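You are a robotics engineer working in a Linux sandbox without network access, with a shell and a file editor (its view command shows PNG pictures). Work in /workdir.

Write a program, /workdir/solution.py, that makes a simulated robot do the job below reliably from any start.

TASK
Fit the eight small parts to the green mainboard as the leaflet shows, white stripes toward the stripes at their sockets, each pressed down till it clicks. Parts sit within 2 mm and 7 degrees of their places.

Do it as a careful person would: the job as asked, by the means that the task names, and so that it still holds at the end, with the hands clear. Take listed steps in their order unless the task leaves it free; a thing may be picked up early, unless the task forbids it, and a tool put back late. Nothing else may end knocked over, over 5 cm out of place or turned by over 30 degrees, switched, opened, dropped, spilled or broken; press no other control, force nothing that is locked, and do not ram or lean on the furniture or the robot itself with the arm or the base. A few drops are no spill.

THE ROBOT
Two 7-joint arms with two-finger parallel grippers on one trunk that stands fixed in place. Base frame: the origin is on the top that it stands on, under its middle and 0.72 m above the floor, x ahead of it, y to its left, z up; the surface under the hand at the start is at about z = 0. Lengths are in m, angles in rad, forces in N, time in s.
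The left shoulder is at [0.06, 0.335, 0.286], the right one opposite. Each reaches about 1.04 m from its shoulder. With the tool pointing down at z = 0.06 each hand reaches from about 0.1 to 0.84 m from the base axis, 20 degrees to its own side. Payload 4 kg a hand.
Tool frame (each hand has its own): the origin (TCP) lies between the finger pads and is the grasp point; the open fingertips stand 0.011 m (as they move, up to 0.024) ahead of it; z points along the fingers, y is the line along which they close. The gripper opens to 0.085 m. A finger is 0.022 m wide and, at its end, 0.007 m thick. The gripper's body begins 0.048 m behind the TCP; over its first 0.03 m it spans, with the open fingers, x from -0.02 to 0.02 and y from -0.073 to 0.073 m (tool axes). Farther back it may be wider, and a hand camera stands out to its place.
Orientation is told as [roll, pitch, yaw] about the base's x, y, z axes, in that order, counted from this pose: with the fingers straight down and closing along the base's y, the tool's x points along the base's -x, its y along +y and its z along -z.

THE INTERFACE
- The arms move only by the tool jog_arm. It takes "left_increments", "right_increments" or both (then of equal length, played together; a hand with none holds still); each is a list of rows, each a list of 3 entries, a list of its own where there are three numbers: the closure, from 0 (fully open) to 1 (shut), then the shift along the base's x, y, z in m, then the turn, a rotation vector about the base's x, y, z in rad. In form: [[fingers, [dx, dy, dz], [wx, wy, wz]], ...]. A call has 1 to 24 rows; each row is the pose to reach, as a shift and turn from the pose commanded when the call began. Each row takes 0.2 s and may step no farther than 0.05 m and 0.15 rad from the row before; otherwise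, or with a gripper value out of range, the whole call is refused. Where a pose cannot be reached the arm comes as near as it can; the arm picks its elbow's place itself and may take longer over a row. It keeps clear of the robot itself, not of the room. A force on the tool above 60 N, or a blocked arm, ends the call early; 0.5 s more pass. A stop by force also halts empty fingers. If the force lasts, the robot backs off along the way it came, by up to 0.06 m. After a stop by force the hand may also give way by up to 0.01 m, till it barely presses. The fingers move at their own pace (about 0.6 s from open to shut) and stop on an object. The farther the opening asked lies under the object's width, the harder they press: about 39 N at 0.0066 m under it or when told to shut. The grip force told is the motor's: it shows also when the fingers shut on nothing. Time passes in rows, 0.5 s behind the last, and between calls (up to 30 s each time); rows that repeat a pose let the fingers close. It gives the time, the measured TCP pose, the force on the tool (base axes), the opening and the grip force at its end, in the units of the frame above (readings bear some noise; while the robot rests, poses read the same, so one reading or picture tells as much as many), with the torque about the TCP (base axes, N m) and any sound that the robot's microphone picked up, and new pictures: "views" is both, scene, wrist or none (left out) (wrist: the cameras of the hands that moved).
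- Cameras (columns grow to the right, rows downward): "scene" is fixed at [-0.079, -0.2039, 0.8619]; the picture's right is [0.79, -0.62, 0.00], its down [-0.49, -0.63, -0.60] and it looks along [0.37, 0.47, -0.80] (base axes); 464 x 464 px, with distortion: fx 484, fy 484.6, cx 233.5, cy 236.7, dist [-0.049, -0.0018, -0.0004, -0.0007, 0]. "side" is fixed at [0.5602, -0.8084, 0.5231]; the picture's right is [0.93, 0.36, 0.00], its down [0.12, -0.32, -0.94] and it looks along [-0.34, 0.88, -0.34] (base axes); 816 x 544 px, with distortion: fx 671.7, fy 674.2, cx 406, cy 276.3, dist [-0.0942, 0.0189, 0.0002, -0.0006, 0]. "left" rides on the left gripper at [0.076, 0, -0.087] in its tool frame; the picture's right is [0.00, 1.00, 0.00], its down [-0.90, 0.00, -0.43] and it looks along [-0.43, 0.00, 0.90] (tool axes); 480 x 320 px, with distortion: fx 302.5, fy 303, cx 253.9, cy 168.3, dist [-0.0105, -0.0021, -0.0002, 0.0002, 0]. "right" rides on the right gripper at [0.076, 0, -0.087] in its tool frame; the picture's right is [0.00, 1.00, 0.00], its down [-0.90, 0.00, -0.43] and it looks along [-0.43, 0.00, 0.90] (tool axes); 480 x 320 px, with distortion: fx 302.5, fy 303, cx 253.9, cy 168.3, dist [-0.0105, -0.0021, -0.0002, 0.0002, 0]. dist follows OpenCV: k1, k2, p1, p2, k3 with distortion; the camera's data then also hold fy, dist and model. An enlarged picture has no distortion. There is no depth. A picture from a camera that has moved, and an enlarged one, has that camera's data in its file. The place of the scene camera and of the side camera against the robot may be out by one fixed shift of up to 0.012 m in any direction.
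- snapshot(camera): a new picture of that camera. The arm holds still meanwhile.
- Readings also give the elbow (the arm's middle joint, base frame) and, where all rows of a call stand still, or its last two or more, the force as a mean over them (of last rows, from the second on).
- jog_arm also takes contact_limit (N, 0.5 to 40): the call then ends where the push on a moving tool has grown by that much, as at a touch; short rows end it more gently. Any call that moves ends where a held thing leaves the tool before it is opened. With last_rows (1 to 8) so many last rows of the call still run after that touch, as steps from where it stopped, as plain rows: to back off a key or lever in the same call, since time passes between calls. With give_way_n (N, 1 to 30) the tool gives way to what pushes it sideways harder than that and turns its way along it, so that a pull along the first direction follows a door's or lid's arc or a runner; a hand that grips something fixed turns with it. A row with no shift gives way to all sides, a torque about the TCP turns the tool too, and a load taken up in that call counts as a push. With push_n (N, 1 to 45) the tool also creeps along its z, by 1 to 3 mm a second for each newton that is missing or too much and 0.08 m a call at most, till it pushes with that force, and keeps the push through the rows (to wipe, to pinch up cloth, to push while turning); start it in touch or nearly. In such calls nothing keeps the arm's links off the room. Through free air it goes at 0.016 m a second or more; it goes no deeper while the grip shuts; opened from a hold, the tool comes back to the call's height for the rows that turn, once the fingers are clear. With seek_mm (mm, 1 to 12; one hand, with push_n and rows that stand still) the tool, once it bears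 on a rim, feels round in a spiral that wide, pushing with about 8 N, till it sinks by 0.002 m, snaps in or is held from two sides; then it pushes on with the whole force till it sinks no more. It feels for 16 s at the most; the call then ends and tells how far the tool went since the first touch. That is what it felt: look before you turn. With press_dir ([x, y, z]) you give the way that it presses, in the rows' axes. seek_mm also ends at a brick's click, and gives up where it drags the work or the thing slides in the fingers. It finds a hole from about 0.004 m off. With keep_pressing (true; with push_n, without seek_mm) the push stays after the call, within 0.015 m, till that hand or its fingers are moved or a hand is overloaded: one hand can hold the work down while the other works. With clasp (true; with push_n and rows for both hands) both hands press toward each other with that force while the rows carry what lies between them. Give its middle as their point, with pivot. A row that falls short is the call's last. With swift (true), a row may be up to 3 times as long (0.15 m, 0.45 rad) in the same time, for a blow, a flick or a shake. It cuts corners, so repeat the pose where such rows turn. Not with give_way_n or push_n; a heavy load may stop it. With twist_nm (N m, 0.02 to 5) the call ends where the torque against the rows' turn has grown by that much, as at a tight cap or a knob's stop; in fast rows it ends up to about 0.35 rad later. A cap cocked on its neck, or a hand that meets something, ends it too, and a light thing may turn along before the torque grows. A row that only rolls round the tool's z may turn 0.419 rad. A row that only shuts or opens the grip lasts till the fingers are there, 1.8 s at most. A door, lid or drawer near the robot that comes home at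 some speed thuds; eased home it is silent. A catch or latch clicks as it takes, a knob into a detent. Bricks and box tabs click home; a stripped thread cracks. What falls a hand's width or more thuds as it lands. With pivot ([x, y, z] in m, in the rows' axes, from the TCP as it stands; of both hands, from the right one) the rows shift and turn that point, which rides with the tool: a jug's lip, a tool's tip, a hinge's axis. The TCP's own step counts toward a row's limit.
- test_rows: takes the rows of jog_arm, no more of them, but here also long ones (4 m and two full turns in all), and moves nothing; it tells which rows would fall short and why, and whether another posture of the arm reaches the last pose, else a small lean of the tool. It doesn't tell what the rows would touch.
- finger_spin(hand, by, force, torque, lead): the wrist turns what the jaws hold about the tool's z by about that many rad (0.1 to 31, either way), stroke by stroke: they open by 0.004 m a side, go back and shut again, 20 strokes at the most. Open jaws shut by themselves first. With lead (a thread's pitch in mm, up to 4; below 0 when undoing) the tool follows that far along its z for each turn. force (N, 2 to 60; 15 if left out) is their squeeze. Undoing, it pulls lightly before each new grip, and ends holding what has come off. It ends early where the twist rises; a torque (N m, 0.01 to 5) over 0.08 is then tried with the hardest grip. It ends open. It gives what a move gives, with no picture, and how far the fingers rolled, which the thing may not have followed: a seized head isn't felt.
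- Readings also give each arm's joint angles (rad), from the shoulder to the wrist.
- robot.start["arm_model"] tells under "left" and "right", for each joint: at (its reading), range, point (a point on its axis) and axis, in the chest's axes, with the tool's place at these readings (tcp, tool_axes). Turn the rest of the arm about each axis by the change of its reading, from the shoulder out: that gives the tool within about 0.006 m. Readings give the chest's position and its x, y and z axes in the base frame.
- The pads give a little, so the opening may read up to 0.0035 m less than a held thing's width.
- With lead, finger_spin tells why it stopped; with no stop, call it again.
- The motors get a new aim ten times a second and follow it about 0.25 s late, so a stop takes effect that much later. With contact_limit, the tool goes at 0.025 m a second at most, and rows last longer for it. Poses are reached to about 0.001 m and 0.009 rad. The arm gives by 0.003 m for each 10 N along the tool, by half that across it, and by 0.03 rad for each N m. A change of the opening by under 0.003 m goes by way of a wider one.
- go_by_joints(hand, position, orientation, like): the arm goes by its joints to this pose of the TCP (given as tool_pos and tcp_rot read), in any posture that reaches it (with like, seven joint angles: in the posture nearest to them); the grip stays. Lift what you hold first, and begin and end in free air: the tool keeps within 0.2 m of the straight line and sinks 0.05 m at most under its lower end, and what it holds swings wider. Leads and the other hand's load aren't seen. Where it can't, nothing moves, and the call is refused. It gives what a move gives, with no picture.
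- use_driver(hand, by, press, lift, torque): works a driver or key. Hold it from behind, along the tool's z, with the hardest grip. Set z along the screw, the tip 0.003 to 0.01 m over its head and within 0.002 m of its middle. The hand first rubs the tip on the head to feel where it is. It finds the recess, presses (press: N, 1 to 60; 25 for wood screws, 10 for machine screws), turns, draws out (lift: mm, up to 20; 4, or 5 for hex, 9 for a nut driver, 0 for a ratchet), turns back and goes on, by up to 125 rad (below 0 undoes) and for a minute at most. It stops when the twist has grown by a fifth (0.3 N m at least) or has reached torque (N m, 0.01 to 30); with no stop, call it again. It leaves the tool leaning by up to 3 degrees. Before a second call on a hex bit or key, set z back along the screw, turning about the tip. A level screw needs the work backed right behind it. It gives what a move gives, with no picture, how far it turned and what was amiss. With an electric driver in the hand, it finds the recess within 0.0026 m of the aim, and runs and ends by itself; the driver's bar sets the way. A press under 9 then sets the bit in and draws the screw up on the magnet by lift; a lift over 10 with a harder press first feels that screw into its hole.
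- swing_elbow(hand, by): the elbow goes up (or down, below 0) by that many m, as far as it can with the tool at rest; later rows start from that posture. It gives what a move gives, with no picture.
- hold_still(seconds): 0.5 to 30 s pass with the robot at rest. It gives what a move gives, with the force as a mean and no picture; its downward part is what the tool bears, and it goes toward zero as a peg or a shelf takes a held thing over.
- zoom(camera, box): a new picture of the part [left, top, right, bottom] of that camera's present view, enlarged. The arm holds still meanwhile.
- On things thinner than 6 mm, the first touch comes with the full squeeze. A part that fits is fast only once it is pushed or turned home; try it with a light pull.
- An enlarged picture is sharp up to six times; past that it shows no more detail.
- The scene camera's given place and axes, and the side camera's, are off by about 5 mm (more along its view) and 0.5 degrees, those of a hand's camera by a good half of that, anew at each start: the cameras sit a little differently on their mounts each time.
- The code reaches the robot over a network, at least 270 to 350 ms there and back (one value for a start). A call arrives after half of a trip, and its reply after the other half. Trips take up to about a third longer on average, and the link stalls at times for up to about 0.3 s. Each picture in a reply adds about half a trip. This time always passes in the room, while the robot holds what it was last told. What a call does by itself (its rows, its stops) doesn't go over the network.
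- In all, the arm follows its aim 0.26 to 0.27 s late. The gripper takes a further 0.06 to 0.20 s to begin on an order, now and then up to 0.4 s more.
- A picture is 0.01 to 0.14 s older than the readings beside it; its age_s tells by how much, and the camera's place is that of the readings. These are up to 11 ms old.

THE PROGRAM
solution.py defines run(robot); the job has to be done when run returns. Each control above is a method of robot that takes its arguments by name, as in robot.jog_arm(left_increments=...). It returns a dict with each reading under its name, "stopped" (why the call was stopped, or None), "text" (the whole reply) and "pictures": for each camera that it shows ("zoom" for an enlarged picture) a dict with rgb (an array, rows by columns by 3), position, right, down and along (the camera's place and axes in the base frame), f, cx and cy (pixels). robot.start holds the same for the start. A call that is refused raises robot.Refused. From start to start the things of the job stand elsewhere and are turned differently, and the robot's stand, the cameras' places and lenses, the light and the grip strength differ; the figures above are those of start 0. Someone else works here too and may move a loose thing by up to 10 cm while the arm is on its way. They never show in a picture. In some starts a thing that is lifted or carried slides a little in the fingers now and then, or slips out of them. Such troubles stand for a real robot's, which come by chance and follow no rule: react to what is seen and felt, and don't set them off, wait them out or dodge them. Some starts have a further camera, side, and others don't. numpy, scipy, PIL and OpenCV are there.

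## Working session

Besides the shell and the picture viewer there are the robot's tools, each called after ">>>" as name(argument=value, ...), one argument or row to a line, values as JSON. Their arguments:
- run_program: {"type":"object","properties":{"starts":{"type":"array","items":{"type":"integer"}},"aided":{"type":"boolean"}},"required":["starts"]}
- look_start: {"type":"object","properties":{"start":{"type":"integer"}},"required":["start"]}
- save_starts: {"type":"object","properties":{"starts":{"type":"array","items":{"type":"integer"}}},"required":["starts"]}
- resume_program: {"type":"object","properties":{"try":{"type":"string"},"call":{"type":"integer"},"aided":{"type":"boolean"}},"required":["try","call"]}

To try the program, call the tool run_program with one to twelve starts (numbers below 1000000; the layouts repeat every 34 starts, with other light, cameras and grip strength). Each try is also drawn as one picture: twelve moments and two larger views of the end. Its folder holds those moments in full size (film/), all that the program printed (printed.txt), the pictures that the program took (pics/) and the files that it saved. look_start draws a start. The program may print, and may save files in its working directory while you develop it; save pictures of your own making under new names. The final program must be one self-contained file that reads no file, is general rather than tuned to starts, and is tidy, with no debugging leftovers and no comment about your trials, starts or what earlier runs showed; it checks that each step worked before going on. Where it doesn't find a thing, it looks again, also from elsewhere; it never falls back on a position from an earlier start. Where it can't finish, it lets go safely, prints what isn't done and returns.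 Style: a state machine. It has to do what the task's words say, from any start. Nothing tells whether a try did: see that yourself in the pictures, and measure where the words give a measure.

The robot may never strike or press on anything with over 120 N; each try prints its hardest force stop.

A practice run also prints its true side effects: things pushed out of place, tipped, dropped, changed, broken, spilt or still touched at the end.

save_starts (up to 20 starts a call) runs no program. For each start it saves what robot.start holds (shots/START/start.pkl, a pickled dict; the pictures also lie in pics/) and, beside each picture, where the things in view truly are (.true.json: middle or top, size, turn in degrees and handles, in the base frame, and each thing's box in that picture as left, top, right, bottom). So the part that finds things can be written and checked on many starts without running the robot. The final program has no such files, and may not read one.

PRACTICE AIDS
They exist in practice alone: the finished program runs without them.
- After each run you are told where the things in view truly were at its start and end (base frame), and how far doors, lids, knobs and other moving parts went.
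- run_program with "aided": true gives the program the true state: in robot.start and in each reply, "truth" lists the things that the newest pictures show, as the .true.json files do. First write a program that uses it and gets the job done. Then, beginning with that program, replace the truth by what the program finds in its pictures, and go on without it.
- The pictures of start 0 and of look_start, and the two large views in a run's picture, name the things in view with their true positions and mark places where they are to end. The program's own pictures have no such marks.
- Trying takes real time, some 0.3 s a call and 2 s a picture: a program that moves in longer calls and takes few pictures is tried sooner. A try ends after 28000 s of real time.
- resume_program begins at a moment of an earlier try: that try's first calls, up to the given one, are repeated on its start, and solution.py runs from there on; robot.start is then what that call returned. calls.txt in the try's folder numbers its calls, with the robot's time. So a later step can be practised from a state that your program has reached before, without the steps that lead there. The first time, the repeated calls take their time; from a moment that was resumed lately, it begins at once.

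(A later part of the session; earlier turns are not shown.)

```bash
cd /workdir && cat src/j_job.py
```

```text
# ---------------------------------------------------------------- the job

FOUND, SHOWN = 0.3, 0.22    # the agreement that finds a thing, and that confirms an expected one
HOVER = 0.007               # the pins' height over the socket at the last look
MOST_SETBACKS = 36          # for one socket
SETBACKS_TO_RENEW = 10      # after so many, everything is measured afresh
STATIONS = ((0, -0.02), (-0.22, 0), (0.17, 0), (-0.1, -0.15), (0.1, -0.15), (-0.1, 0.11), (0.1, 0.11),
            (-0.26, -0.17), (-0.28, 0.15), (0.25, -0.17), (0.26, 0.13), (-0.37, 0), (0, -0.26))

State = enum.Enum("State", "FIND_BOARD PARK CALIBRATE SURVEY CHOOSE REACH SLIDE GRASP LIFT CARRY "
                           "ALIGN INSERT PUSH_HOME RELEASE CHECK SET_DOWN REFIND RECOVER FINISH DONE")


def level_distance(first, second):
    return np.linalg.norm((first - second)[:2])


class Job:
    """The state machine: each state is the method of its name and returns the next state."""

    def __init__(self, robot):
        self.rig, self.bench = Rig(robot), Bench()
        self.hand = None            # the hand at work; the other one is parked
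        self.calibrated = set()
        self.move = None            # the transfer under way
        self.held = None            # the pose of its part in the tool frame, while it is held
        self.taken_at = None        # the tool's pose when it gripped the part
        self.lost_near = []         # where to look first for a part that has gone
        self.strayed = set()        # the kinds of which a part may lie anywhere and any way up
        self.renewals = 0           # how often all was measured afresh for this socket
        self.surveyed = False       # whether the whole table has been looked over
        self.presses = 0
        self.setbacks, self.shunned, self.false_spots = 0, [], []

    def run(self):
        state = State.FIND_BOARD
        while state is not State.DONE:
            try:
                state = getattr(self, state.name.lower())()
            except (Setback, self.rig.robot.Refused, ArithmeticError, LookupError, ValueError, TypeError) as setback:
                print(f"{state.name}: {setback}")
                self.setbacks += 1
                if self.move is not None:
                    self.shunned.append((self.move.hand, self.move.grip.family))
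                if state is State.FINISH or self.setbacks > MOST_SETBACKS + 3:
                    state = State.DONE
                else:
                    state = State.RECOVER
        self.report()

    def report(self):
        left = [SOCKETS[socket][0].name for socket in self.open_sockets()]
        print("Not fitted: " + ", ".join(left) if left else "All eight parts are fitted.")

    # What is left to do.

    def open_sockets(self, kind=None):
        return [socket for socket, row in enumerate(SOCKETS)
                if socket not in self.bench.seated and kind in (None, row[0])]

    def loose(self, kind):
        return [part for part in self.bench.loose if part.kind is kind]

    def wanted(self, kind):
        """How many loose things of a kind there should be."""
        return 1 if kind is HOLDER else len(self.open_sockets(kind))

    def missing(self, kinds):
        return any(len(self.loose(kind)) < self.wanted(kind) for kind in kinds)

    # Moving the arms.

    def blocks_now(self, hand):
        return self.bench.standing_blocks() + arm_blocks(other_hand(hand), self.rig.joints(other_hand(hand)))

    def travel(self, hand, joints, opening=None):
        """Takes an arm to a posture along a free route, with the fingers at this opening on arrival."""
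        rig = self.rig
        if opening is not None and opening < rig.opening(hand) - 0.002:
            rig.set_opening(hand, opening)
        balls = hand_balls(round(rig.opening(hand), 3))
        if self.held is not None:
            balls = np.vstack([balls, load_balls(self.move.part.kind, self.held)])
        low = self.bench.low_blocks() if self.bench.board is not None else []
        path = route(hand, rig.joints(hand), joints, balls, self.blocks_now(hand), low)
        if path is None:
            raise NoRoute("there is no free route")
        rig.follow(hand, path)
        if opening is not None and opening > rig.opening(hand) + 0.002:
            rig.set_opening(hand, opening)

    def employ(self, hand):
        """Makes this the hand at work and parks the other."""
        if self.hand not in (None, hand):
            self.travel(self.hand, self.bench.parking[self.hand])
        self.hand = hand

    def look_at(self, hand, target, distances, unlike=()):
        """Points a hand's camera at a target, turned unlike the given tool poses; tells if it can."""
        cost, joints = viewpoints(hand, target, distances, self.bench.tall_blocks(hand))
        if not len(cost):
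            return False
        cost = cost + 0.35 * swing(joints, self.rig.joints(hand))
        tools = forward(hand, joints)[2]
        for tool in unlike:
            cosine = (np.einsum("nij,ij->n", tools[:, :3, :3], tool[:3, :3]) - 1) / 2
            cost += 2.5 * np.exp(2 * (cosine - 1)) + np.exp(12 * (tools[:, 2, :3] @ tool[2, :3] - 1))
        self.employ(hand)
        for row in np.argsort(cost)[:30:10]:
            with contextlib.suppress(NoRoute):
                self.travel(hand, joints[row], FULL_OPENING)
                return True
        return False

    def withdraw(self):
        """Takes the hand up and back to its stand-off."""
        tool = self.rig.aim[self.hand]
        if self.rig.jog(self.hand, [shifted(tool, RISE * Z), stand_off(tool)], pace=0.012):
            raise Setback("the hand was stopped on its way up")

    # Looking.

    def hidden(self, view, point):
        """Whether a point is out of the picture or behind the robot or something tall."""
        arms = [item for hand in HANDS for item in arm_blocks(hand, self.rig.joints(hand))
                if gap(view.eye[None], 0, [item]) > 0]
        rays = unit(point + 0.009 * np.array([X, -X, Y, -Y]) @ view.frame[:3, :3].T - view.eye)
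        return (not view.holds(view.project(point), 0.012 / view.pixel_size(point))
                or not sight_is_clear(view.eye, point + 0.01 * Z, self.bench.standing_blocks() + arms)
                or np.isfinite(cast_scene(view.cover, view.eye, rays)[0]).any())

    def identify(self, camera, kind, place, hints=()):
        """Looks closely at a place for a part of a kind; notes what it finds and returns it if it is that."""
        bench, strayed = self.bench, kind in self.strayed
        view = self.rig.zoom(camera, place, kind.shape.radius + 0.016)
        others = bench.bodies() + [(part.kind.rough, part.frame) for part in bench.loose
                                   if view.offset(place, part.centre) > 0.016]
        hints = list(hints) + [shifted(bench.seat(socket), share * kind.plug * Z) for socket in self.open_sockets(kind)
                               for share in (0.1, 0.6) if view.offset(place, bench.seat(socket)[:3, 3]) < 0.03]
        part = Part(kind, *locate_part(view, kind, place, bench.grounds(place), others, strayed, hints))
        if kind is RELAY and part.agreement > FOUND and bench.beside_board(part.centre) > 0:
            holder = Part(HOLDER, *locate_part(view, HOLDER, place, [0.0], others, False))
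            part = max(part, holder, key=lambda option: option.agreement)
        if part.agreement < FOUND + 0.1 * (part.kind is HOLDER) or (
                not strayed and bench.beside_board(part.centre) < 0.4 * part.kind.shape.size.min()):
            self.false_spots.append((kind, place))
            return None
        rivals = [other for other in bench.loose if level_distance(other.centre, part.centre) < 0.012]
        if any(other.agreement > part.agreement for other in rivals):
            return None
        bench.loose = [other for other in bench.loose if other not in rivals] + [part]
        if len(self.loose(part.kind)) > self.wanted(part.kind):
            bench.loose.remove(self.loose(part.kind)[0])
        return part if part in self.loose(kind) else None

    def worth_a_look(self, view, kind, place, around):
        """Whether a spot of a kind's colour may be a part that is missing, or one moved close to `around`."""
        bench = self.bench
        if any(kind is other and level_distance(place, spot) < 0.015 for other, spot in self.false_spots):
            return False
        if any(view.offset(place, part.centre) < part.kind.shape.radius for part in bench.loose
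               if kind is not RELAY or part.kind is not HOLDER):
            return False
        on_table = bench.beside_board(place) > (0.003 if kind.plain else -0.009)
        if self.missing([kind]):
            return on_table or kind in self.strayed
        close = around is not None and level_distance(place, around) < 0.07
        return close and on_table and kind is not HOLDER and self.wanted(kind) > 0

    def take_stock(self, camera, around=None):
        """Brings the list of loose parts up to date with a new picture."""
        bench, view = self.bench, self.rig.snapshot(camera)
        screens = [(LEAFLET, bench.leaflet)]
        seen = [spot for spot in spots(view, bench.board, bench.bodies(), screens) if not self.hidden(view, spot[1])]
        for part in list(bench.loose):
            there = any(kind is part.kind and view.offset(place, part.centre) < 0.6 * kind.shape.radius
                        for kind, place in seen)
            if not there and part.kind is not HOLDER and not self.hidden(view, part.centre):
                bench.loose.remove(part)
                self.identify(camera, part.kind, part.centre, [part.frame])
        for kind, place in seen:
            if self.worth_a_look(view, kind, place, around):
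                self.identify(camera, kind, place)

    def register(self, camera):
        """Corrects a fixed camera's pose so that it sees the board where the board is."""
        view = self.rig.zoom(camera, self.bench.board[:3, 3], 0.14)
        frame, agreement = refit_board(view, self.bench.board, 0.04, self.bench.fitted_bodies())
        if agreement > FOUND:
            error = apply(frame, BOARD.centre) - apply(self.bench.board, BOARD.centre)
            self.rig.mount[camera] = shifted(view.frame, -error)
        return agreement > FOUND

    def check_width(self):
        if abs(self.rig.opening(self.hand) - self.move.grip.width) > 0.003:
            raise Setback(f"the {self.move.part.kind.name} has left its place in the fingers")

    def look_in_hand(self):
        """Measures how the part sits in the fingers; returns the picture that showed it."""
        rig, kind = self.rig, self.move.part.kind
        self.check_width()
        tool = rig.tool(self.hand)
        view = rig.zoom(self.hand, apply(tool @ self.held, kind.shape.centre * (1, 1, 0.5)), kind.shape.radius + 0.014)
        held, agreement = locate_held(view, kind, tool, self.held, self.bench.bodies())
        if agreement < SHOWN:
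            raise Setback(f"the {kind.name} is not seen where it should be in the fingers")
        self.held = held
        return view

    def is_seated(self, socket):
        """Whether the hand's camera shows the part in its seat, the right way round."""
        kind, seat = SOCKETS[socket][0], self.bench.seat(socket)
        view = self.rig.zoom(self.hand, apply(seat, kind.shape.centre), kind.shape.radius + 0.012)
        others = [(BOARD, self.bench.board)] + self.bench.fitted_bodies(without=socket)
        frame, agreement = fit_edges([view], kind.shape, seat, slack_of([0.0015] * 3, [0.03] * 3), FINE, others)
        distance, angle = apart(frame, seat)
        return agreement > SHOWN and distance < 0.0025 and angle < 0.12

    # The states.

    def board_views(self):
        """Pictures in which to seek the board: the first ones, then new ones from elsewhere."""
        for camera in self.rig.fixed_cameras + list(HANDS):
            yield camera, self.rig.view(camera)
        for hand, y in (("right", 0.0), ("left", 0.5), ("right", 0.25), ("right", -0.3)):
            self.bench.parking = {name: self.rig.joints(name) for name in HANDS}
            self.hand = None
            if self.look_at(hand, np.array([0.28, y, 0]), [0.48]):
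                for camera in [hand] + self.rig.fixed_cameras:
                    yield camera, self.rig.snapshot(camera)

    def find_board(self):
        for camera, view in self.board_views():
            guess, agreement = locate_board(view)
            if agreement > 0.2:
                frame, agreement = refit_board(self.rig.zoom(camera, guess[:3, 3], 0.13), guess, 0.006)
                if agreement > FOUND:
                    self.bench.board = level(frame)
                    return State.PARK
        print("The mainboard was not found.")
        return State.DONE

    def park(self):
        """Finds the leaflet and clears both arms away from the board."""
        rig, bench = self.rig, self.bench
        bench.leaflet = locate_leaflet([rig.view(camera) for camera in rig.fixed_cameras], bench.board)[0]
        self.hand = None
        for hand in sorted(HANDS, key=lambda name: -level_distance(rig.tool(name)[:3, 3], bench.board[:3, 3])):
            bench.parking[hand] = parking_posture(hand, bench.standing_blocks(), bench.board, rig.joints(hand))
            self.travel(hand, bench.parking[hand])
        bench.leaflet = locate_leaflet([rig.snapshot(camera) for camera in rig.fixed_cameras], bench.board)[0]
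        return State.CALIBRATE

    def calibrate(self):
        """Measures the board and the mount of a hand's camera from several sides."""
        rig, bench = self.rig, self.bench
        target = apply(bench.board, BOARD.centre)
        hand = self.move.hand if self.move else min(
            HANDS, key=lambda name: abs(level_distance(SHOULDER[name], target) - 0.42))
        tools, sightings, views, guess = [], [], [], bench.board
        while True:
            if len(tools) > 8 or not self.look_at(hand, apply(guess, BOARD.centre),
                                                  [0.21, 0.26] if sightings else [0.3], tools):
                raise Setback(f"the {hand} hand's camera gave no agreeing views of the board")
            view = rig.snapshot(hand)
            tools.append(rig.tool(hand))
            span = 0.02 if sightings or self.calibrated else 0.06
            frame, agreement = refit_board(view, guess, span, bench.fitted_bodies())
            if agreement > FOUND:
                sightings.append((tools[-1], inverse(view.frame) @ frame))
                views.append(view)
                guess = level(frame)
            if len(sightings) == 4:
                mount, board, misfits = calibrate_mount(sightings, guess)
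                if misfits.max() < len(tools):
                    break
                del sightings[misfits.argmax()], views[misfits.argmax()]
        rig.mount[hand], bench.board = mount, board
        first, self.move = not self.calibrated, None
< truncated lines 280-302 >
...for hand in hands):
                self.take_stock(self.hand)
            if not self.missing(sought):
                return State.CHOOSE
        self.travel(self.hand, bench.parking[self.hand])
        for camera in self.rig.fixed_cameras:
            if self.missing(sought):
                self.take_stock(camera)
        if not self.loose(kind):
            self.setbacks += 2 * (kind in self.strayed)
            self.strayed.add(kind)
            raise Setback(f"no {kind.name} was found")
        return State.CHOOSE

    def choose(self):
        """Plans the next transfer, in the leaflet's order."""
        self.move, self.taken_at, sockets = None, None, self.open_sockets()
        if not sockets or self.setbacks > MOST_SETBACKS:
            return State.FINISH
        if self.setbacks > SETBACKS_TO_RENEW * (self.renewals + 1):
            self.renewals += 1
            self.bench.loose, self.calibrated, self.surveyed, self.shunned = [], set(), False, []
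            return State.CALIBRATE
        kind = SOCKETS[sockets[0]][0]
        if not self.loose(kind) or self.lost_near and self.missing([kind]):
            return State.SURVEY
        self.lost_near = []
        arms = {hand: (self.rig.joints(hand), OTHER_HAND_COST * ((hand != self.hand) + (hand not in self.calibrated)))
                for hand in HANDS}
        self.move = plan_transfer(self.bench, self.loose(kind), self.open_sockets(kind), arms, self.shunned)
        if self.move is None:
            self.lost_near = [self.loose(kind)[0].centre]
            self.bench.loose.remove(self.loose(kind)[0])
            raise Setback(f"no way was found to take the {kind.name}")
        return State.REACH if self.move.hand in self.calibrated else State.CALIBRATE

    def reach(self):
        """Goes to the stand-off and looks whether the part and its neighbours lie as planned."""
        move, bench = self.move, self.bench
        self.employ(move.hand)
        self.travel(move.hand, move.joints, move.grip.width + move.grip.spare)
        planned = move.part
        bench.loose.remove(planned)
        move.part = self.identify(move.hand, planned.kind, planned.centre, [planned.frame])
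        before = list(bench.loose)
        self.false_spots = [spot for spot in self.false_spots if spot[0] is not planned.kind]
        self.take_stock(move.hand, around=planned.centre)
        if move.part is None:
            self.lost_near = [planned.centre]
            raise Setback(f"the {planned.kind.name} is no longer where it was")
        if planned.kind.symmetric and apart(move.part.frame, planned.frame)[1] > 2.5:
            move.part.frame = move.part.frame @ pose(rotation=HALF_TURN)
        distance, angle = apart(move.part.frame, planned.frame)
        newcomers = [part for part in bench.loose if level_distance(part.centre, planned.centre) < 0.1
                     and all(level_distance(part.centre, other.centre) > 0.004 for other in before)]
        if distance > 0.004 or angle > 0.12 or newcomers or move.part not in bench.loose:
            self.setbacks += 0.5
            return State.CHOOSE
        return State.GRASP if move.grip.width else State.SLIDE

    def approach(self):
        """Takes the hand from the stand-off to just over the part; returns the tool's pose at the part."""
        target = self.move.part.frame @ self.move.grip.tool
        if self.rig.jog(self.hand, [stand_off(target), shifted(target, RISE * Z)], pace=0.012, contact_limit=5):
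            raise Setback("the hand met something on its way to the part")
        self.rig.settle(self.hand, shifted(target, RISE * Z), 1.2 * MM)
        return target

    def slide(self):
        """Presses lightly on the part and draws it along the table."""
        rig, hand, move = self.rig, self.hand, self.move
        self.taken_at = self.approach()
        if not rig.jog(hand, [shifted(rig.aim[hand], -(RISE + 0.004) * Z)], pace=0.0015, contact_limit=2):
            raise Setback(f"the fingertips did not touch the {move.part.kind.name}")
        shift = (move.goal[:3, 3] - move.part.frame[:3, 3]) * (1, 1, 0)
        rig.jog(hand, [shifted(rig.aim[hand], shift)], pace=0.003, push_n=4, press_dir=[0, 0, -1])
        rig.aim[hand] = rig.tool(hand)
        self.withdraw()
        self.bench.loose.remove(move.part)
        self.setbacks += 0.5
        return State.REFIND

    def grasp(self):
        """Comes down over the part, feeling its way, and shuts the fingers."""
        rig, hand, move = self.rig, self.hand, self.move
        target, balls = self.approach(), hand_balls(move.grip.width)
        on_table = (carried(target, balls)[:, 2] - balls[:, 3]).min() < 1.5 * MM
        across = unit(np.cross(target[:3, 1], Z))
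        for tries_left in (3, 2, 1, 0):
            depth = rig.tool(hand)[2, 3] - target[2, 3] + 1.2 * MM * on_table
            rig.jog(hand, [shifted(rig.aim[hand], -depth * Z)], pace=0.0015, contact_limit=3)
            miss = rig.tool(hand)[:3, 3] - target[:3, 3]
            if abs(miss @ across) < (0.8 * MM if on_table else 2 * MM) or not tries_left:
                break
            rig.jog(hand, [shifted(rig.aim[hand], 0.003 * Z - 0.6 * miss * (1, 1, 0))])
        if miss[2] > 2.5 * MM:
            raise Setback("the fingers came down on something")
        if abs(miss @ across) > (1.8 * MM if on_table else 4 * MM):
            raise Setback("the hand does not get to its place")
        rig.set_opening(hand, 0)
        self.taken_at = rig.tool(hand)
        if abs(rig.opening(hand) - move.grip.width) > 2 * MM:
            raise Setback(f"the fingers did not close on the {move.part.kind.name} as planned")
        slip = (inverse(self.taken_at) @ target)[:3, 3] * (1, 0, 1)
        self.held = shifted(inverse(move.grip.tool), slip)
        self.bench.loose.remove(move.part)
        return State.LIFT

    def lift(self):
        """Lifts the part, unless it proves to be fast in its socket, and looks how it is held."""
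        rig, hand, move = self.rig, self.hand, self.move
        tool = rig.aim[hand]
        if rig.jog(hand, [shifted(tool, RISE * Z)], pace=0.002, contact_limit=5):
            for socket in self.open_sockets(move.part.kind):
                for seat in self.bench.seats(socket):
                    if alike(seat, move.part.frame, move.part.kind.plug + 0.003, 0.2):
                        move.socket, move.goal, self.presses = socket, seat, 0
                        return State.PUSH_HOME
            raise Setback(f"the {move.part.kind.name} did not come up with the hand")
        if rig.jog(hand, [stand_off(tool)], pace=0.012):
            raise Setback(f"the lift of the {move.part.kind.name} was stopped")
        view, kind = self.look_in_hand(), move.part.kind
        if not kind.symmetric and seems_reversed(view, kind, rig.tool(hand) @ self.held, self.bench.bodies()):
            raise Setback(f"the {kind.name} seems to be the other way round")
        return State.CARRY

    def carry(self):
        """Takes the part to the stand-off over its goal."""
        move, hand = self.move, self.hand
        tall, low = self.bench.tall_blocks(hand), self.bench.low_blocks()
        grips = [Grip(inverse(self.held), move.grip.width), move.grip]
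        cost, joints = visit_costs(hand, move.part.kind, grips, move.goal, tall, low, TIGHT)
        cost = cost + 0.2 * swing(joints, self.rig.joints(hand)) + [[0], [1]]
        if not np.isfinite(cost).any():
            raise Setback("the goal cannot be reached with this grip")
        self.travel(hand, joints[np.unravel_index(cost.argmin(), cost.shape)])
        self.presses = 0
        return State.SET_DOWN if move.socket is None else State.ALIGN

    def align(self):
        """Hovers over the socket and sets the part true to it by what one picture shows of both."""
        rig, hand, bench, move = self.rig, self.hand, self.bench, self.move
        kind, seat = move.part.kind, move.goal
        for _ in range(4):
            hover = shifted(seat @ inverse(self.held), (kind.plug + HOVER) * Z)
            if rig.jog(hand, [hover], pace=0.012, contact_limit=5):
                raise Setback("the hand was stopped on its way to the socket")
            view = self.look_in_hand()
            others = bench.fitted_bodies() + [(kind.shape, rig.tool(hand) @ self.held)]
            board, agreement = fit_edges([view], BOARD, bench.board, slack_of([0.001, 0.001, 0.0001], [0.0003] * 3),
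                                         FINE, others)
            if agreement > FOUND:
                seat = board @ inverse(bench.board) @ move.goal
            target = seat @ inverse(self.held)
            balls = hand_balls(move.grip.width, TIGHT)
            if gap(carried(move.goal @ inverse(self.held), balls), balls[:, 3], bench.low_blocks()) < -1.0 * MM:
                raise Setback("the part sits so that the fingers would meet the board's fittings")
            distance, angle = apart(shifted(target, (kind.plug + HOVER) * Z), hover)
            if distance < 0.003 and angle < 0.08:
                break
        low_hover = shifted(target, (kind.plug + 0.003) * Z)
        if not rig.jog(hand, [low_hover], pace=0.003, contact_limit=4):
            rig.settle(hand, low_hover, 0.8 * MM)
        return State.INSERT

    def height_left(self):
        """How far the held part stands over its seat."""
        return (self.rig.tool(self.hand) @ self.held)[2, 3] - self.move.goal[2, 3]

    def insert(self):
        """Feels for the socket's holes and presses the part in."""
        self.rig.press_down(self.hand, 25 + 7 * self.presses, seek_mm=3 + self.presses)
        self.check_width()
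        return State.RELEASE if self.rig.clicked else State.PUSH_HOME

    def push_home(self):
        """Presses straight on a part whose pins are in; without a click a light pull tells whether it is fast."""
        rig, hand, kind = self.rig, self.hand, self.move.part.kind
        self.presses += 1
        if self.height_left() < kind.plug - 0.0015:
            rig.press_down(hand, min(20 + 8 * self.presses, 42))
            self.check_width()
            if rig.clicked:
                return State.RELEASE
        height = self.height_left()
        clear = shifted(rig.aim[hand], max(kind.plug + HOVER - height, 0.004) * Z)
        caught = rig.jog(hand, [clear], pace=0.001, contact_limit=5)
        if caught:
            return State.RELEASE if height < 0.0015 or self.presses >= 3 else State.PUSH_HOME
        if self.presses < 3:
            return State.ALIGN
        raise Setback(f"the {kind.name} does not go into its socket")

    def release(self):
        self.rig.set_opening(self.hand, self.move.grip.width + TIGHT)
        self.held = None
        self.withdraw()
        return State.REFIND if self.move.socket is None else State.CHECK

    def refind(self):
        """Looks how a part that was set down or slid has come to rest."""
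        kind = self.move.part.kind
        place = apply(self.move.goal, kind.shape.centre)
        self.strayed.add(kind)
        self.lost_near, self.setbacks = [place], self.setbacks + 0.5
        self.identify(self.hand, kind, place)
        return State.CHOOSE

    def check(self):
        """Confirms by picture that the part that clicked is in its seat."""
        socket = self.move.socket
        place = apply(self.bench.seat(socket), SOCKETS[socket][0].shape.centre)
        self.bench.seated.add(socket)
        if not (self.is_seated(socket) or self.look_at(self.hand, place, [0.2, 0.25], [self.rig.tool(self.hand)])
                and self.is_seated(socket)):
            self.bench.seated.remove(socket)
            self.lost_near = [place]
            raise Setback(f"the {SOCKETS[socket][0].name} is not seen in its seat")
        self.setbacks, self.renewals, self.shunned, self.strayed = 0, 0, [], set()
        return State.CHOOSE

    def set_down(self):
        """Lowers the part till it touches the table."""
        rig, hand, move = self.rig, self.hand, self.move
        if self.presses == 0:
            self.look_in_hand()
        target = move.goal @ inverse(self.held)
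        if not rig.jog(hand, [shifted(target, 0.008 * Z)], pace=0.012, contact_limit=4):
            rig.jog(hand, [shifted(target, -0.002 * Z)], pace=0.001, contact_limit=2)
        return State.RELEASE

    def recover(self):
        """Gets the hand free and empty after a setback."""
        rig, hand, move = self.rig, self.hand, self.move
        if self.taken_at is not None:
            self.strayed.add(move.part.kind)
        if self.bench.board is None:
            return State.FIND_BOARD
        if len(self.bench.parking) < len(HANDS) or hand is None:
            return State.PARK
        if self.held is not None and rig.opening(hand) > 0.003 and self.setbacks <= MOST_SETBACKS + 2:
            return self.put_aside()
        if self.held is not None:
            ends = np.array([rig.tool(hand)[:3, 3], move.part.centre]) * (1, 1, 0) + 0.02 * Z
            self.lost_near = [ends.mean(0), *ends] if level_distance(*ends) > 0.1 else [ends[0]]
            self.held = None
        if rig.closure[hand] == 1 and move is not None:
            rig.set_opening(hand, max(rig.opening(hand), move.grip.width) + TIGHT)
        if rig.tool(hand)[2, 3] < 0.09:
            self.withdraw()
        return State.CHOOSE if self.calibrated else State.CALIBRATE

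    def put_aside(self):
        """Turns the transfer under way into one that sets the held part down on the table."""
        rig, hand, move = self.rig, self.hand, self.move
        tool = rig.aim[hand]
        if tool[2, 3] < 0.1 and rig.jog(hand, [shifted(tool, RISE * Z), stand_off(tool)], pace=0.006, contact_limit=8):
            self.held = None
            raise Setback("the held part does not come free")
        move.socket, self.presses = None, 1
        place = resting_place(self.bench, hand, move.part, Grip(inverse(self.held), move.grip.width), rig.joints(hand))
        move.goal, joints = place or (self.taken_at @ self.held, move.joints)
        self.travel(hand, joints)
        return State.SET_DOWN

    def finish(self):
        """Looks over the whole board once more and takes the hands clear."""
        bench = self.bench
        if not self.open_sockets() and self.look_at(self.hand, apply(bench.board, BOARD.centre), [0.26, 0.32]):
            view = self.rig.snapshot(self.hand)
            for socket in sorted(bench.seated):
                others = [(BOARD, bench.board)] + bench.fitted_bodies(without=socket)
                slack = slack_of([0.001] * 3, [0.02] * 3)
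                agreement = fit_edges([view], SOCKETS[socket][0].rough, bench.seat(socket), slack, FINE[:2], others)[1]
                if agreement < SHOWN and not self.is_seated(socket):
                    print(f"The {SOCKETS[socket][0].name} clicked but is not clearly seen in its seat.")
        self.travel(self.hand, bench.parking[self.hand])
        return State.DONE


def run(robot):
    Job(robot).run()
```

```bash
cd /workdir && sed -n 272,310p src/j_job.py; cat src/f_find.py
```

```text
                guess = level(frame)
            if len(sightings) == 4:
                mount, board, misfits = calibrate_mount(sightings, guess)
                if misfits.max() < len(tools):
                    break
                del sightings[misfits.argmax()], views[misfits.argmax()]
        rig.mount[hand], bench.board = mount, board
        first, self.move = not self.calibrated, None
        self.calibrated.add(hand)
        if not first:
            return State.CHOOSE
        for view, (tool, _) in zip(views, sightings):
            view.frame = tool @ mount
        fixed = [rig.view(camera) for camera in rig.fixed_cameras if self.register(camera)]
        frame, agreement = locate_leaflet(fixed + views, board)
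        if agreement > 0.1:
            bench.leaflet = frame
        return State.SURVEY

    def survey(self):
        """Looks over the table from one station after another: first for all parts, later for those that are due."""
        bench, kind = self.bench, SOCKETS[self.open_sockets()[0]][0]
        sought, self.surveyed = {kind} if self.surveyed else set(KINDS), True
        targets = [apply(bench.board, (x, y, 0.02)) for x, y in STATIONS]
        if self.lost_near:
            targets = self.lost_near + sorted(targets, key=lambda target: level_distance(target, self.lost_near[0]))
        self.false_spots, self.lost_near = [], []
        distances = [0.36, 0.3, 0.25] if self.setbacks % 2 == 0 else [0.27, 0.22]
        for target in targets:
            hands = sorted(self.calibrated, key=lambda name: name != self.hand) + list(set(HANDS) - self.calibrated)
            if any(self.look_at(hand, target, distances) for hand in hands):
                self.take_stock(self.hand)
            if not self.missing(sought):
                return State.CHOOSE
        self.travel(self.hand, bench.parking[self.hand])
        for camera in self.rig.fixed_cameras:
            if self.missing(sought):
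                self.take_stock(camera)
        if not self.loose(kind):
# ---------------------------------------------------------------- finding things

FINE = np.array([2, 1, 0.6]) * MM
SEARCH_AREA = ((-0.45, 0.38), (-0.36, 0.34))    # about the board, in its frame


def top_down(view, frame, area, pitch):
    """A grid of points in a frame's plane, their tones in the view, and which are in the picture."""
    grid = np.meshgrid(*[np.arange(low, high, pitch) for low, high in area], [0.0])
    points = apply(frame, np.stack(grid, -1)[:, :, 0])
    pixels = view.project(points)
    inside = view.holds(pixels) & ((points - view.eye) @ view.frame[:3, 2] > 0.03)
    return points, tone(sample(view.rgb, pixels)), inside


def peaks(response, window, least):
    """Cells where the response is the highest within the window, the strongest first."""
    response, cells = response.copy(), []
    while response.max() > least and len(cells) < 25:
        row, column = np.unravel_index(response.argmax(), response.shape)
        cells.append((row, column))
        response[max(row - window, 0):row + window + 1, max(column - window, 0):column + window + 1] = 0
    return cells


def best_fit(fits):
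    return max(fits, key=lambda fit: fit[1], default=(None, 0.0))


def refit_board(view, guess, span, others=()):
    """The board's pose near a guess and how well it agrees."""
    slack, fits = slack_of([0.008, 0.008, 0.005], [0.012, 0.012, 0.04]), []
    for height in (0, -0.006, 0.006):
        turns = [guess @ pose(height * Z, turn(yaw * Z)) for yaw in (0, -0.04, 0.04)]
        start = search(view, ROUGH_BOARD, turns, span, 0.0015, others)[0][0]
        fits.append(fit_edges([view], BOARD, start, slack, np.array([3, 2, 1.5, 1]) * MM, others))
    return best_fit(fits)


def locate_board(view):
    """The board's pose, sought at the greenest patches of a view, and how well it agrees."""
    points, tones, inside = top_down(view, pose(PCB_TOP * MM * Z), ((-0.3, 1), (-1, 1)), 0.005)
    if not inside.any():
        return None, 0.0
    green = inside & (tones[..., 0] < np.median(tones[inside, 0]) - 0.4) & (tones[..., 2] > 2.8)
    slack, fits = slack_of([0.008, 0.008, 0.003], [0.006, 0.006, 0.06]), []
    for cell in peaks(cv2.GaussianBlur(green.astype(np.float32), (0, 0), 8), 20, 0.12)[:4]:
        turns = [pose(points[cell] * (1, 1, 0), turn(yaw * Z)) for yaw in np.radians(np.arange(0, 360, 6))]
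        fits += [fit_edges([view], BOARD, guess, slack, np.array([5, 3, 2]) * MM)
                 for guess, _ in search(view, ROUGH_BOARD, turns, 0.04, 0.0025)[:3]]
        if best_fit(fits)[1] > 0.45:
            break
    return best_fit(fits)


def locate_leaflet(views, board):
    """The pose of the leaflet that leans behind the board and how well it agrees."""
    turns = [board @ pose((x, y, 0), turn(yaw * Z)) @ LEAN
             for x in np.arange(-0.15, 0.16, 0.06) for y in (0.14, 0.2, 0.26) for yaw in np.arange(-0.3, 0.31, 0.1)]
    sheet = apply(board @ pose(0.2 * Y) @ LEAN, LEAFLET.points)
    showing = [view for view in views if view.holds(view.project(sheet)).mean() > 0.2]
    guesses = [frame for view in showing[:3] for frame, _ in search(view, LEAFLET, turns, 0.04, 0.006)[:4]]
    slack = slack_of([0.02, 0.02, 0.003], [0.01, 0.01, 0.06])
    return best_fit(fit_edges(views, LEAFLET, guess, slack, np.array([14, 8, 5]) * MM) for guess in guesses)


def likeness(difference, wanted):
    """How much a difference of tones from the ground is like the wanted one (0 to 1)."""
    weights = np.array([1, 1, 0.22])
    difference, wanted = difference * weights, wanted * weights
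    square = np.sum(wanted ** 2, axis=-1)
    along = np.sum(difference * wanted, axis=-1) / (square + 1e-6)
    cosine = np.sum(unit(difference) * unit(wanted), axis=-1)
    return np.clip(2.5 * along - 0.5, 0, 1) * np.clip(3.5 - along, 0, 1) * np.exp((cosine - 1) / 0.07) * (square > 0.05)


def spots(view, board, bodies, screens):
    """Where a view differs from the known bodies toward a kind's colour: (kind, place), clearest first.

    Nothing is sought behind the screens.
    """
    points, tones, inside = top_down(view, shifted(board, 0.012 * Z), SEARCH_AREA, 0.002)
    inside &= unit(view.eye - points)[..., 2] > 0.3
    _, material, _, body = cast_scene(bodies + screens + view.cover, view.eye, unit(points[inside] - view.eye))
    expected, hidden = np.zeros(inside.shape, int), ~inside
    expected[inside], hidden[inside] = material, body >= len(bodies)
    table = ~hidden & (expected == MATERIAL["table"]) & (np.abs(apply(inverse(board), points)[..., 1]) < 0.25)
    if table.sum() < 400:
        return []
    cast = np.median(tones[table], axis=0) - TONES[MATERIAL["table"]]
    found = []
    for kind in KINDS + (HOLDER,):
        like = likeness(tones - cast - TONES[expected], TONES[MATERIAL[kind.colour]] - TONES[expected])
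        like = like * ~cv2.dilate(np.uint8(hidden | (expected == MATERIAL[kind.colour])), np.ones((3, 3))).astype(bool)
        near, around = (cv2.GaussianBlur(like, (0, 0), size / 0.002) for size in (kind.shape.radius / 4, 0.025))
        response = near - 1.5 * around
        found += [(response[cell], kind, points[cell]) for cell in peaks(response, 10, 0.15)]
    return [(kind, place) for _, kind, place in sorted(found, key=lambda spot: -spot[0])]


def distinct(results, count):
    """The best poses of a search that differ clearly in their turn."""
    frames = []
    for frame, _ in results:
        if len(frames) < count and all(apart(frame, other)[1] > 0.3 for other in frames):
            frames.append(frame)
    return frames


def turned(frame, kind, yaw):
    """A part's pose turned about the upright through its centre."""
    return nudged(frame, np.r_[0, 0, 0, yaw * Z], apply(frame, kind.shape.centre))


def colour_likelihoods(tones):
    """The log likelihood (pixel, material) of tones. Light changes a colour's strength more than its hue."""
    strength, hue = np.linalg.norm(TONES[:, :2], axis=1), unit(TONES[:, :2] + 1e-6)
    spread = np.column_stack([0.09 + 0.4 * strength, 0.07 + 0.1 * strength, np.full(len(TONES), 0.55)])
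    spread[MATERIAL["table"]] = 0.045, 0.035, 0.35
    first, second, shade = np.moveaxis(tones[:, None] - TONES, -1, 0)
    error = np.stack([first * hue[:, 0] + second * hue[:, 1], second * hue[:, 0] - first * hue[:, 1], shade], -1)
    return np.log(np.exp(-0.5 * np.sum((error / spread) ** 2, axis=-1)) / spread.prod(1) + 1.5)


class Colouring:
    """Tells how much better the colours of a picture are explained with a part in it than without."""

    def __init__(self, view, others):
        pixels = np.stack(np.meshgrid(*[np.arange(2, size - 2, view.size.min() / 100) for size in view.size]), -1)
        self.eye, self.rays = view.eye, view.rays(pixels)
        self.reach, self.material, _, _ = cast_scene(list(others) + view.cover, self.eye, self.rays)
        tones, table = tone(sample(view.rgb, pixels)).reshape(-1, 3), self.material == MATERIAL["table"]
        if table.mean() > 0.25:
            tones -= np.median(tones[table], axis=0) - TONES[MATERIAL["table"]]
        self.likelihood = colour_likelihoods(tones)

    def gain(self, kind, frame):
        """The gain in likelihood over the part's outline: its sum and its mean."""
        reach, material, _, _ = cast_scene([(kind.shape, frame)], self.eye, self.rays)
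        shown = np.flatnonzero(reach < self.reach + 0.004)
        total = np.sum(self.likelihood[shown, material[shown]] - self.likelihood[shown, self.material[shown]])
        return total, total / (np.isfinite(reach).sum() + 1)

    def ranked(self, kind, fits):
        """(pose, score) pairs in the order of their scores and their gains together, the best first."""
        gains = np.array([self.gain(kind, frame)[0] for frame, _ in fits])
        merits = [score * math.exp(1.5 * (gain - gains.max()) / (np.abs(gains).max() + 30))
                  for (_, score), gain in zip(fits, gains)]
        return [fits[index] for index in np.argsort(merits)[::-1]]


def has_colour(view, kind, frame):
    """Whether the picture shows the kind's hue where the part would be."""
    wanted = TONES[MATERIAL[kind.colour], :2]
    main = kind.shape.material == MATERIAL[kind.colour]
    shares = np.random.default_rng(0).random((100, main.sum(), 3))
    points = apply(frame, kind.shape.low[main] + shares * (kind.shape.high - kind.shape.low)[main])
    hues = tone(sample(view.rgb, view.project(points))).reshape(-1, 3)[:, :2]
    if kind.plain:
        usual = np.median(hues, axis=0)
        return np.linalg.norm(usual) < 0.4 and np.mean(np.linalg.norm(hues - usual, axis=1) < 0.17) > 0.55
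    return np.mean((unit(hues) @ unit(wanted) > 0.85) & (hues @ wanted > 0.3 * wanted @ wanted)) > 0.3


def lacks_stripe(view, kind, frame, others):
    """Whether the place of the white stripe is in plain sight and yet does not look white."""
    if MATERIAL["white"] not in kind.shape.material or unit(view.eye - frame[:3, 3]) @ frame[:3, 2] < 0.5:
        return False
    index = list(kind.shape.material).index(MATERIAL["white"])
    low, high = kind.shape.low[index], kind.shape.high[index]
    line = apply(frame, low + (np.outer(np.linspace(0.05, 0.95, 40), X) + (0, 0.5, 1)) * (high - low))
    bodies = [(kind.shape, frame)] + list(others) + view.cover
    seen = view.holds(view.project(line))
    for slide in np.array([X + Y, X - Y, Y - X, -X - Y]) @ frame[:3, :3].T * 0.6 * MM:
        seen &= cast_scene(bodies, view.eye, unit(line + slide - view.eye))[1] == MATERIAL["white"]
    if seen.sum() < 6:
        return False
    stripe, body = tone(sample(view.rgb, view.project(np.array([line, line + 2.1 * MM * frame[:3, 1]])[:, seen])))
    white = (np.abs(stripe[:, 0]) < 0.35) & (stripe[:, 1] > -0.35)
    if kind.colour == "grey":
        white &= stripe[:, 2] > body[:, 2] + 0.15
    pixels = np.random.default_rng(0).random((1, 200, 2)) * (view.size - 1)
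    bare = cast_scene(bodies, view.eye, view.rays(pixels))[3] < 0
    if bare.sum() > 50 and frame[2, 2] > 0.7:
        table = np.median(tone(sample(view.rgb, pixels))[0, bare], axis=0)
        white &= (stripe[:, 1] < table[1] - 0.09) | (stripe[:, 2] > table[2] + 0.2)
    return white.mean() < 0.5


def fit_part(view, kind, guess, slack, reaches, others):
    """Like fit_edges for a part; a pose that lacks its stripe counts half."""
    frame, agreement = fit_edges([view], kind.shape, guess, slack, reaches, others)
    return frame, agreement * (0.5 if lacks_stripe(view, kind, frame, others) else 1)


def seems_reversed(view, kind, frame, others):
    """Whether the picture agrees clearly better with the part turned end for end."""
    slack = slack_of([0.001, 0.002, 0.001], [0.02] * 3, frame[:3, :3])
    own, turned_round = [max(fit_edges([view], kind.shape, frame @ pose(slide * Y, rotation), slack, FINE, others)[1]
                             for slide in (0, -0.003, 0.003)) for rotation in (None, HALF_TURN)]
    return turned_round > 1.13 * own


def supported(view, kind, frame, others):
    """The pose moved along the line of sight till the part rests on the table or another body, or None."""
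    solids = [TABLE] + [block(place, low, high) for shape, place in others for low, high in zip(shape.low, shape.high)]
    steps = np.arange(-0.014, 0.014, 0.0005)
    shifts = steps[:, None] * unit(apply(frame, kind.shape.centre) - view.eye)
    points = apply(frame, np.vstack([kind.rough.points, kind.shape.corners]))
    free = gap(points + shifts[:, None], 0, solids) > -0.5 * MM
    contacts = np.flatnonzero(free[:-1] & ~free[1:])
    return shifted(frame, shifts[contacts[np.abs(steps[contacts]).argmin()]]) if len(contacts) else None


def fit_raised(view, kind, guess, others):
    """Like fit_part for a part that may lean and lie at any height on other things."""
    frame = fit_edges([view], kind.rough, guess, slack_of([0.003] * 3, [0.25] * 3), [3 * MM, 1.5 * MM], others)[0]
    for reaches in (FINE, FINE[1:]):
        resting = supported(view, kind, frame, others)
        slack = slack_of([0.002, 0.002, 0.0003], [0.1] * 3, view.frame[:3, :3])
        frame, agreement = fit_part(view, kind, frame if resting is None else resting, slack, reaches, others)
    return frame, agreement * (0.7 if resting is None else 1)


def locate_part(view, kind, place, grounds, others, strayed, hints=()):
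    """The pose of a part seen near a place and how well it agrees.

    The part rests at one of the heights `grounds`; unless it has strayed, its usual rest is preferred.
    The hints are poses near which it is likely to be.
    """
    raised, colouring = bool(max(grounds) > 0), Colouring(view, others)
    flat = slack_of([0.003, 0.003, 0.0002], [0.002, 0.002, 0.15])
    slack = slack_of([0.002] * 3, [0.05] * 3) if raised else flat
    fits = [fit_part(view, kind, hint, slack, FINE, others) for hint in hints if has_colour(view, kind, hint)]
    fits = [(frame, agreement * (1 + 0.1 * raised)) for frame, agreement in fits]
    for rests, favour in ((kind.rests[:1], 1.0), (kind.rests[1:], 0.97 if strayed else 0.88)):
        guesses = []
        for rest, ground in itertools.product(rests, grounds):
            foot = view.on_plane(view.project(place), ground + apply(rest, kind.shape.centre)[2])[0] * (1, 1, 0)
            guesses += [pose(foot + ground * Z, turn(yaw * Z)) @ rest for yaw in np.radians(np.arange(0, 360, 12))]
        results = search(view, kind.rough, guesses, 0.014 + 0.005 * raised, 0.001, others)
        frames = distinct(colouring.ranked(kind, results), 3 + len(rests))
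        for frame in frames + [turned(frames[0], kind, math.pi)]:
            if has_colour(view, kind, frame):
                turns = [turned(frame, kind, yaw) for yaw in (0, -0.07, 0.07)]
                frame = search(view, kind.rough, turns, 0.004, 0.0005, others)[0][0]
                frame, agreement = fit_raised(view, kind, frame, others) if raised else \
                    fit_part(view, kind, frame, flat, FINE, others)
                fits.append((frame, favour * agreement))
        if not strayed and (kind.plain or not fits or best_fit(fits)[1] > 0.42):
            break
    if not fits:
        return None, 0.0
    if raised:
        frame = colouring.ranked(kind, fits)[0][0]
        for axis in about(2, np.radians(np.arange(0, 360, 45))) @ X:
            tipped = nudged(frame, np.r_[0, 0, 0, 0.35 * axis], apply(frame, kind.shape.centre))
            tipped, agreement = fit_raised(view, kind, tipped, others)
            fits.append((tipped, 0.93 * agreement))
    frame, agreement = colouring.ranked(kind, fits)[0]
    gain = colouring.gain(kind, frame)[1] - 0.6 * (raised and kind.plain)
    return frame, agreement * np.interp(gain, (-0.3, 0.2, 2.5, 3.5), (0.6, 1, 1, 1.25))


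def locate_held(view, kind, tool, held, others):
    """The pose of a part in the tool frame, sought near the last known one, and how well it agrees."""
    axes, guess = tool[:3, :3], tool @ held
    slack = slack_of([0.002, 0.001, 0.002], [0.02, 0.08, 0.02], axes)
    frame, agreement = fit_edges([view], kind.shape, guess, slack, FINE, others)
    if agreement < 0.5:
        pinch = apply(tool, 0.016 * Z)
        guesses = [nudged(guess, np.r_[axes @ (x, 0, z), angle * axes[:, 1]], pinch)
                   for x in np.array([-4, 0, 4]) * MM for z in np.array([-4, 0, 4, 8]) * MM for angle in (-0.3, 0, 0.3)]
        rough = [fit_edges([view], kind.rough, start, slack, [3 * MM, 1.5 * MM], others) for start in guesses]
        moved = best_fit(fit_edges([view], kind.shape, start, slack, FINE, others)
                         for start, _ in sorted(rough, key=lambda fit: -fit[1])[:4])
        if moved[1] > 1.3 * agreement:
            frame, agreement = moved
    return inverse(tool) @ frame, agreement


def calibrate_mount(sightings, board):
    """The camera's pose on the hand, the board's pose and each sighting's misfit.

    A sighting is the tool's pose and the board's pose in the camera's frame.
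    """
    def varied(frame, step):
        return frame @ pose(step[:3], turn(step[3:]))

    def misfit(steps):
        mount, frame = varied(NOMINAL_MOUNT, steps[:6]), varied(board, steps[6:])
        errors = [inverse(frame) @ tool @ mount @ seen for tool, seen in sightings]
        return np.concatenate([np.r_[error[:3, 3] / 0.0003, turn_vector(error) / 0.004] for error in errors]
                              + [steps[:3] / 0.004, steps[3:6] / 0.008, [frame[2, 3] / 0.0005], frame[2, :2] / 0.002])

    result = least_squares(misfit, np.zeros(12), loss="soft_l1", f_scale=2.0, x_scale=0.001)
    misfits = np.abs(result.fun[:6 * len(sightings)]).reshape(-1, 6).max(1)
    return varied(NOMINAL_MOUNT, result.x[:6]), varied(board, result.x[6:]), misfits
```

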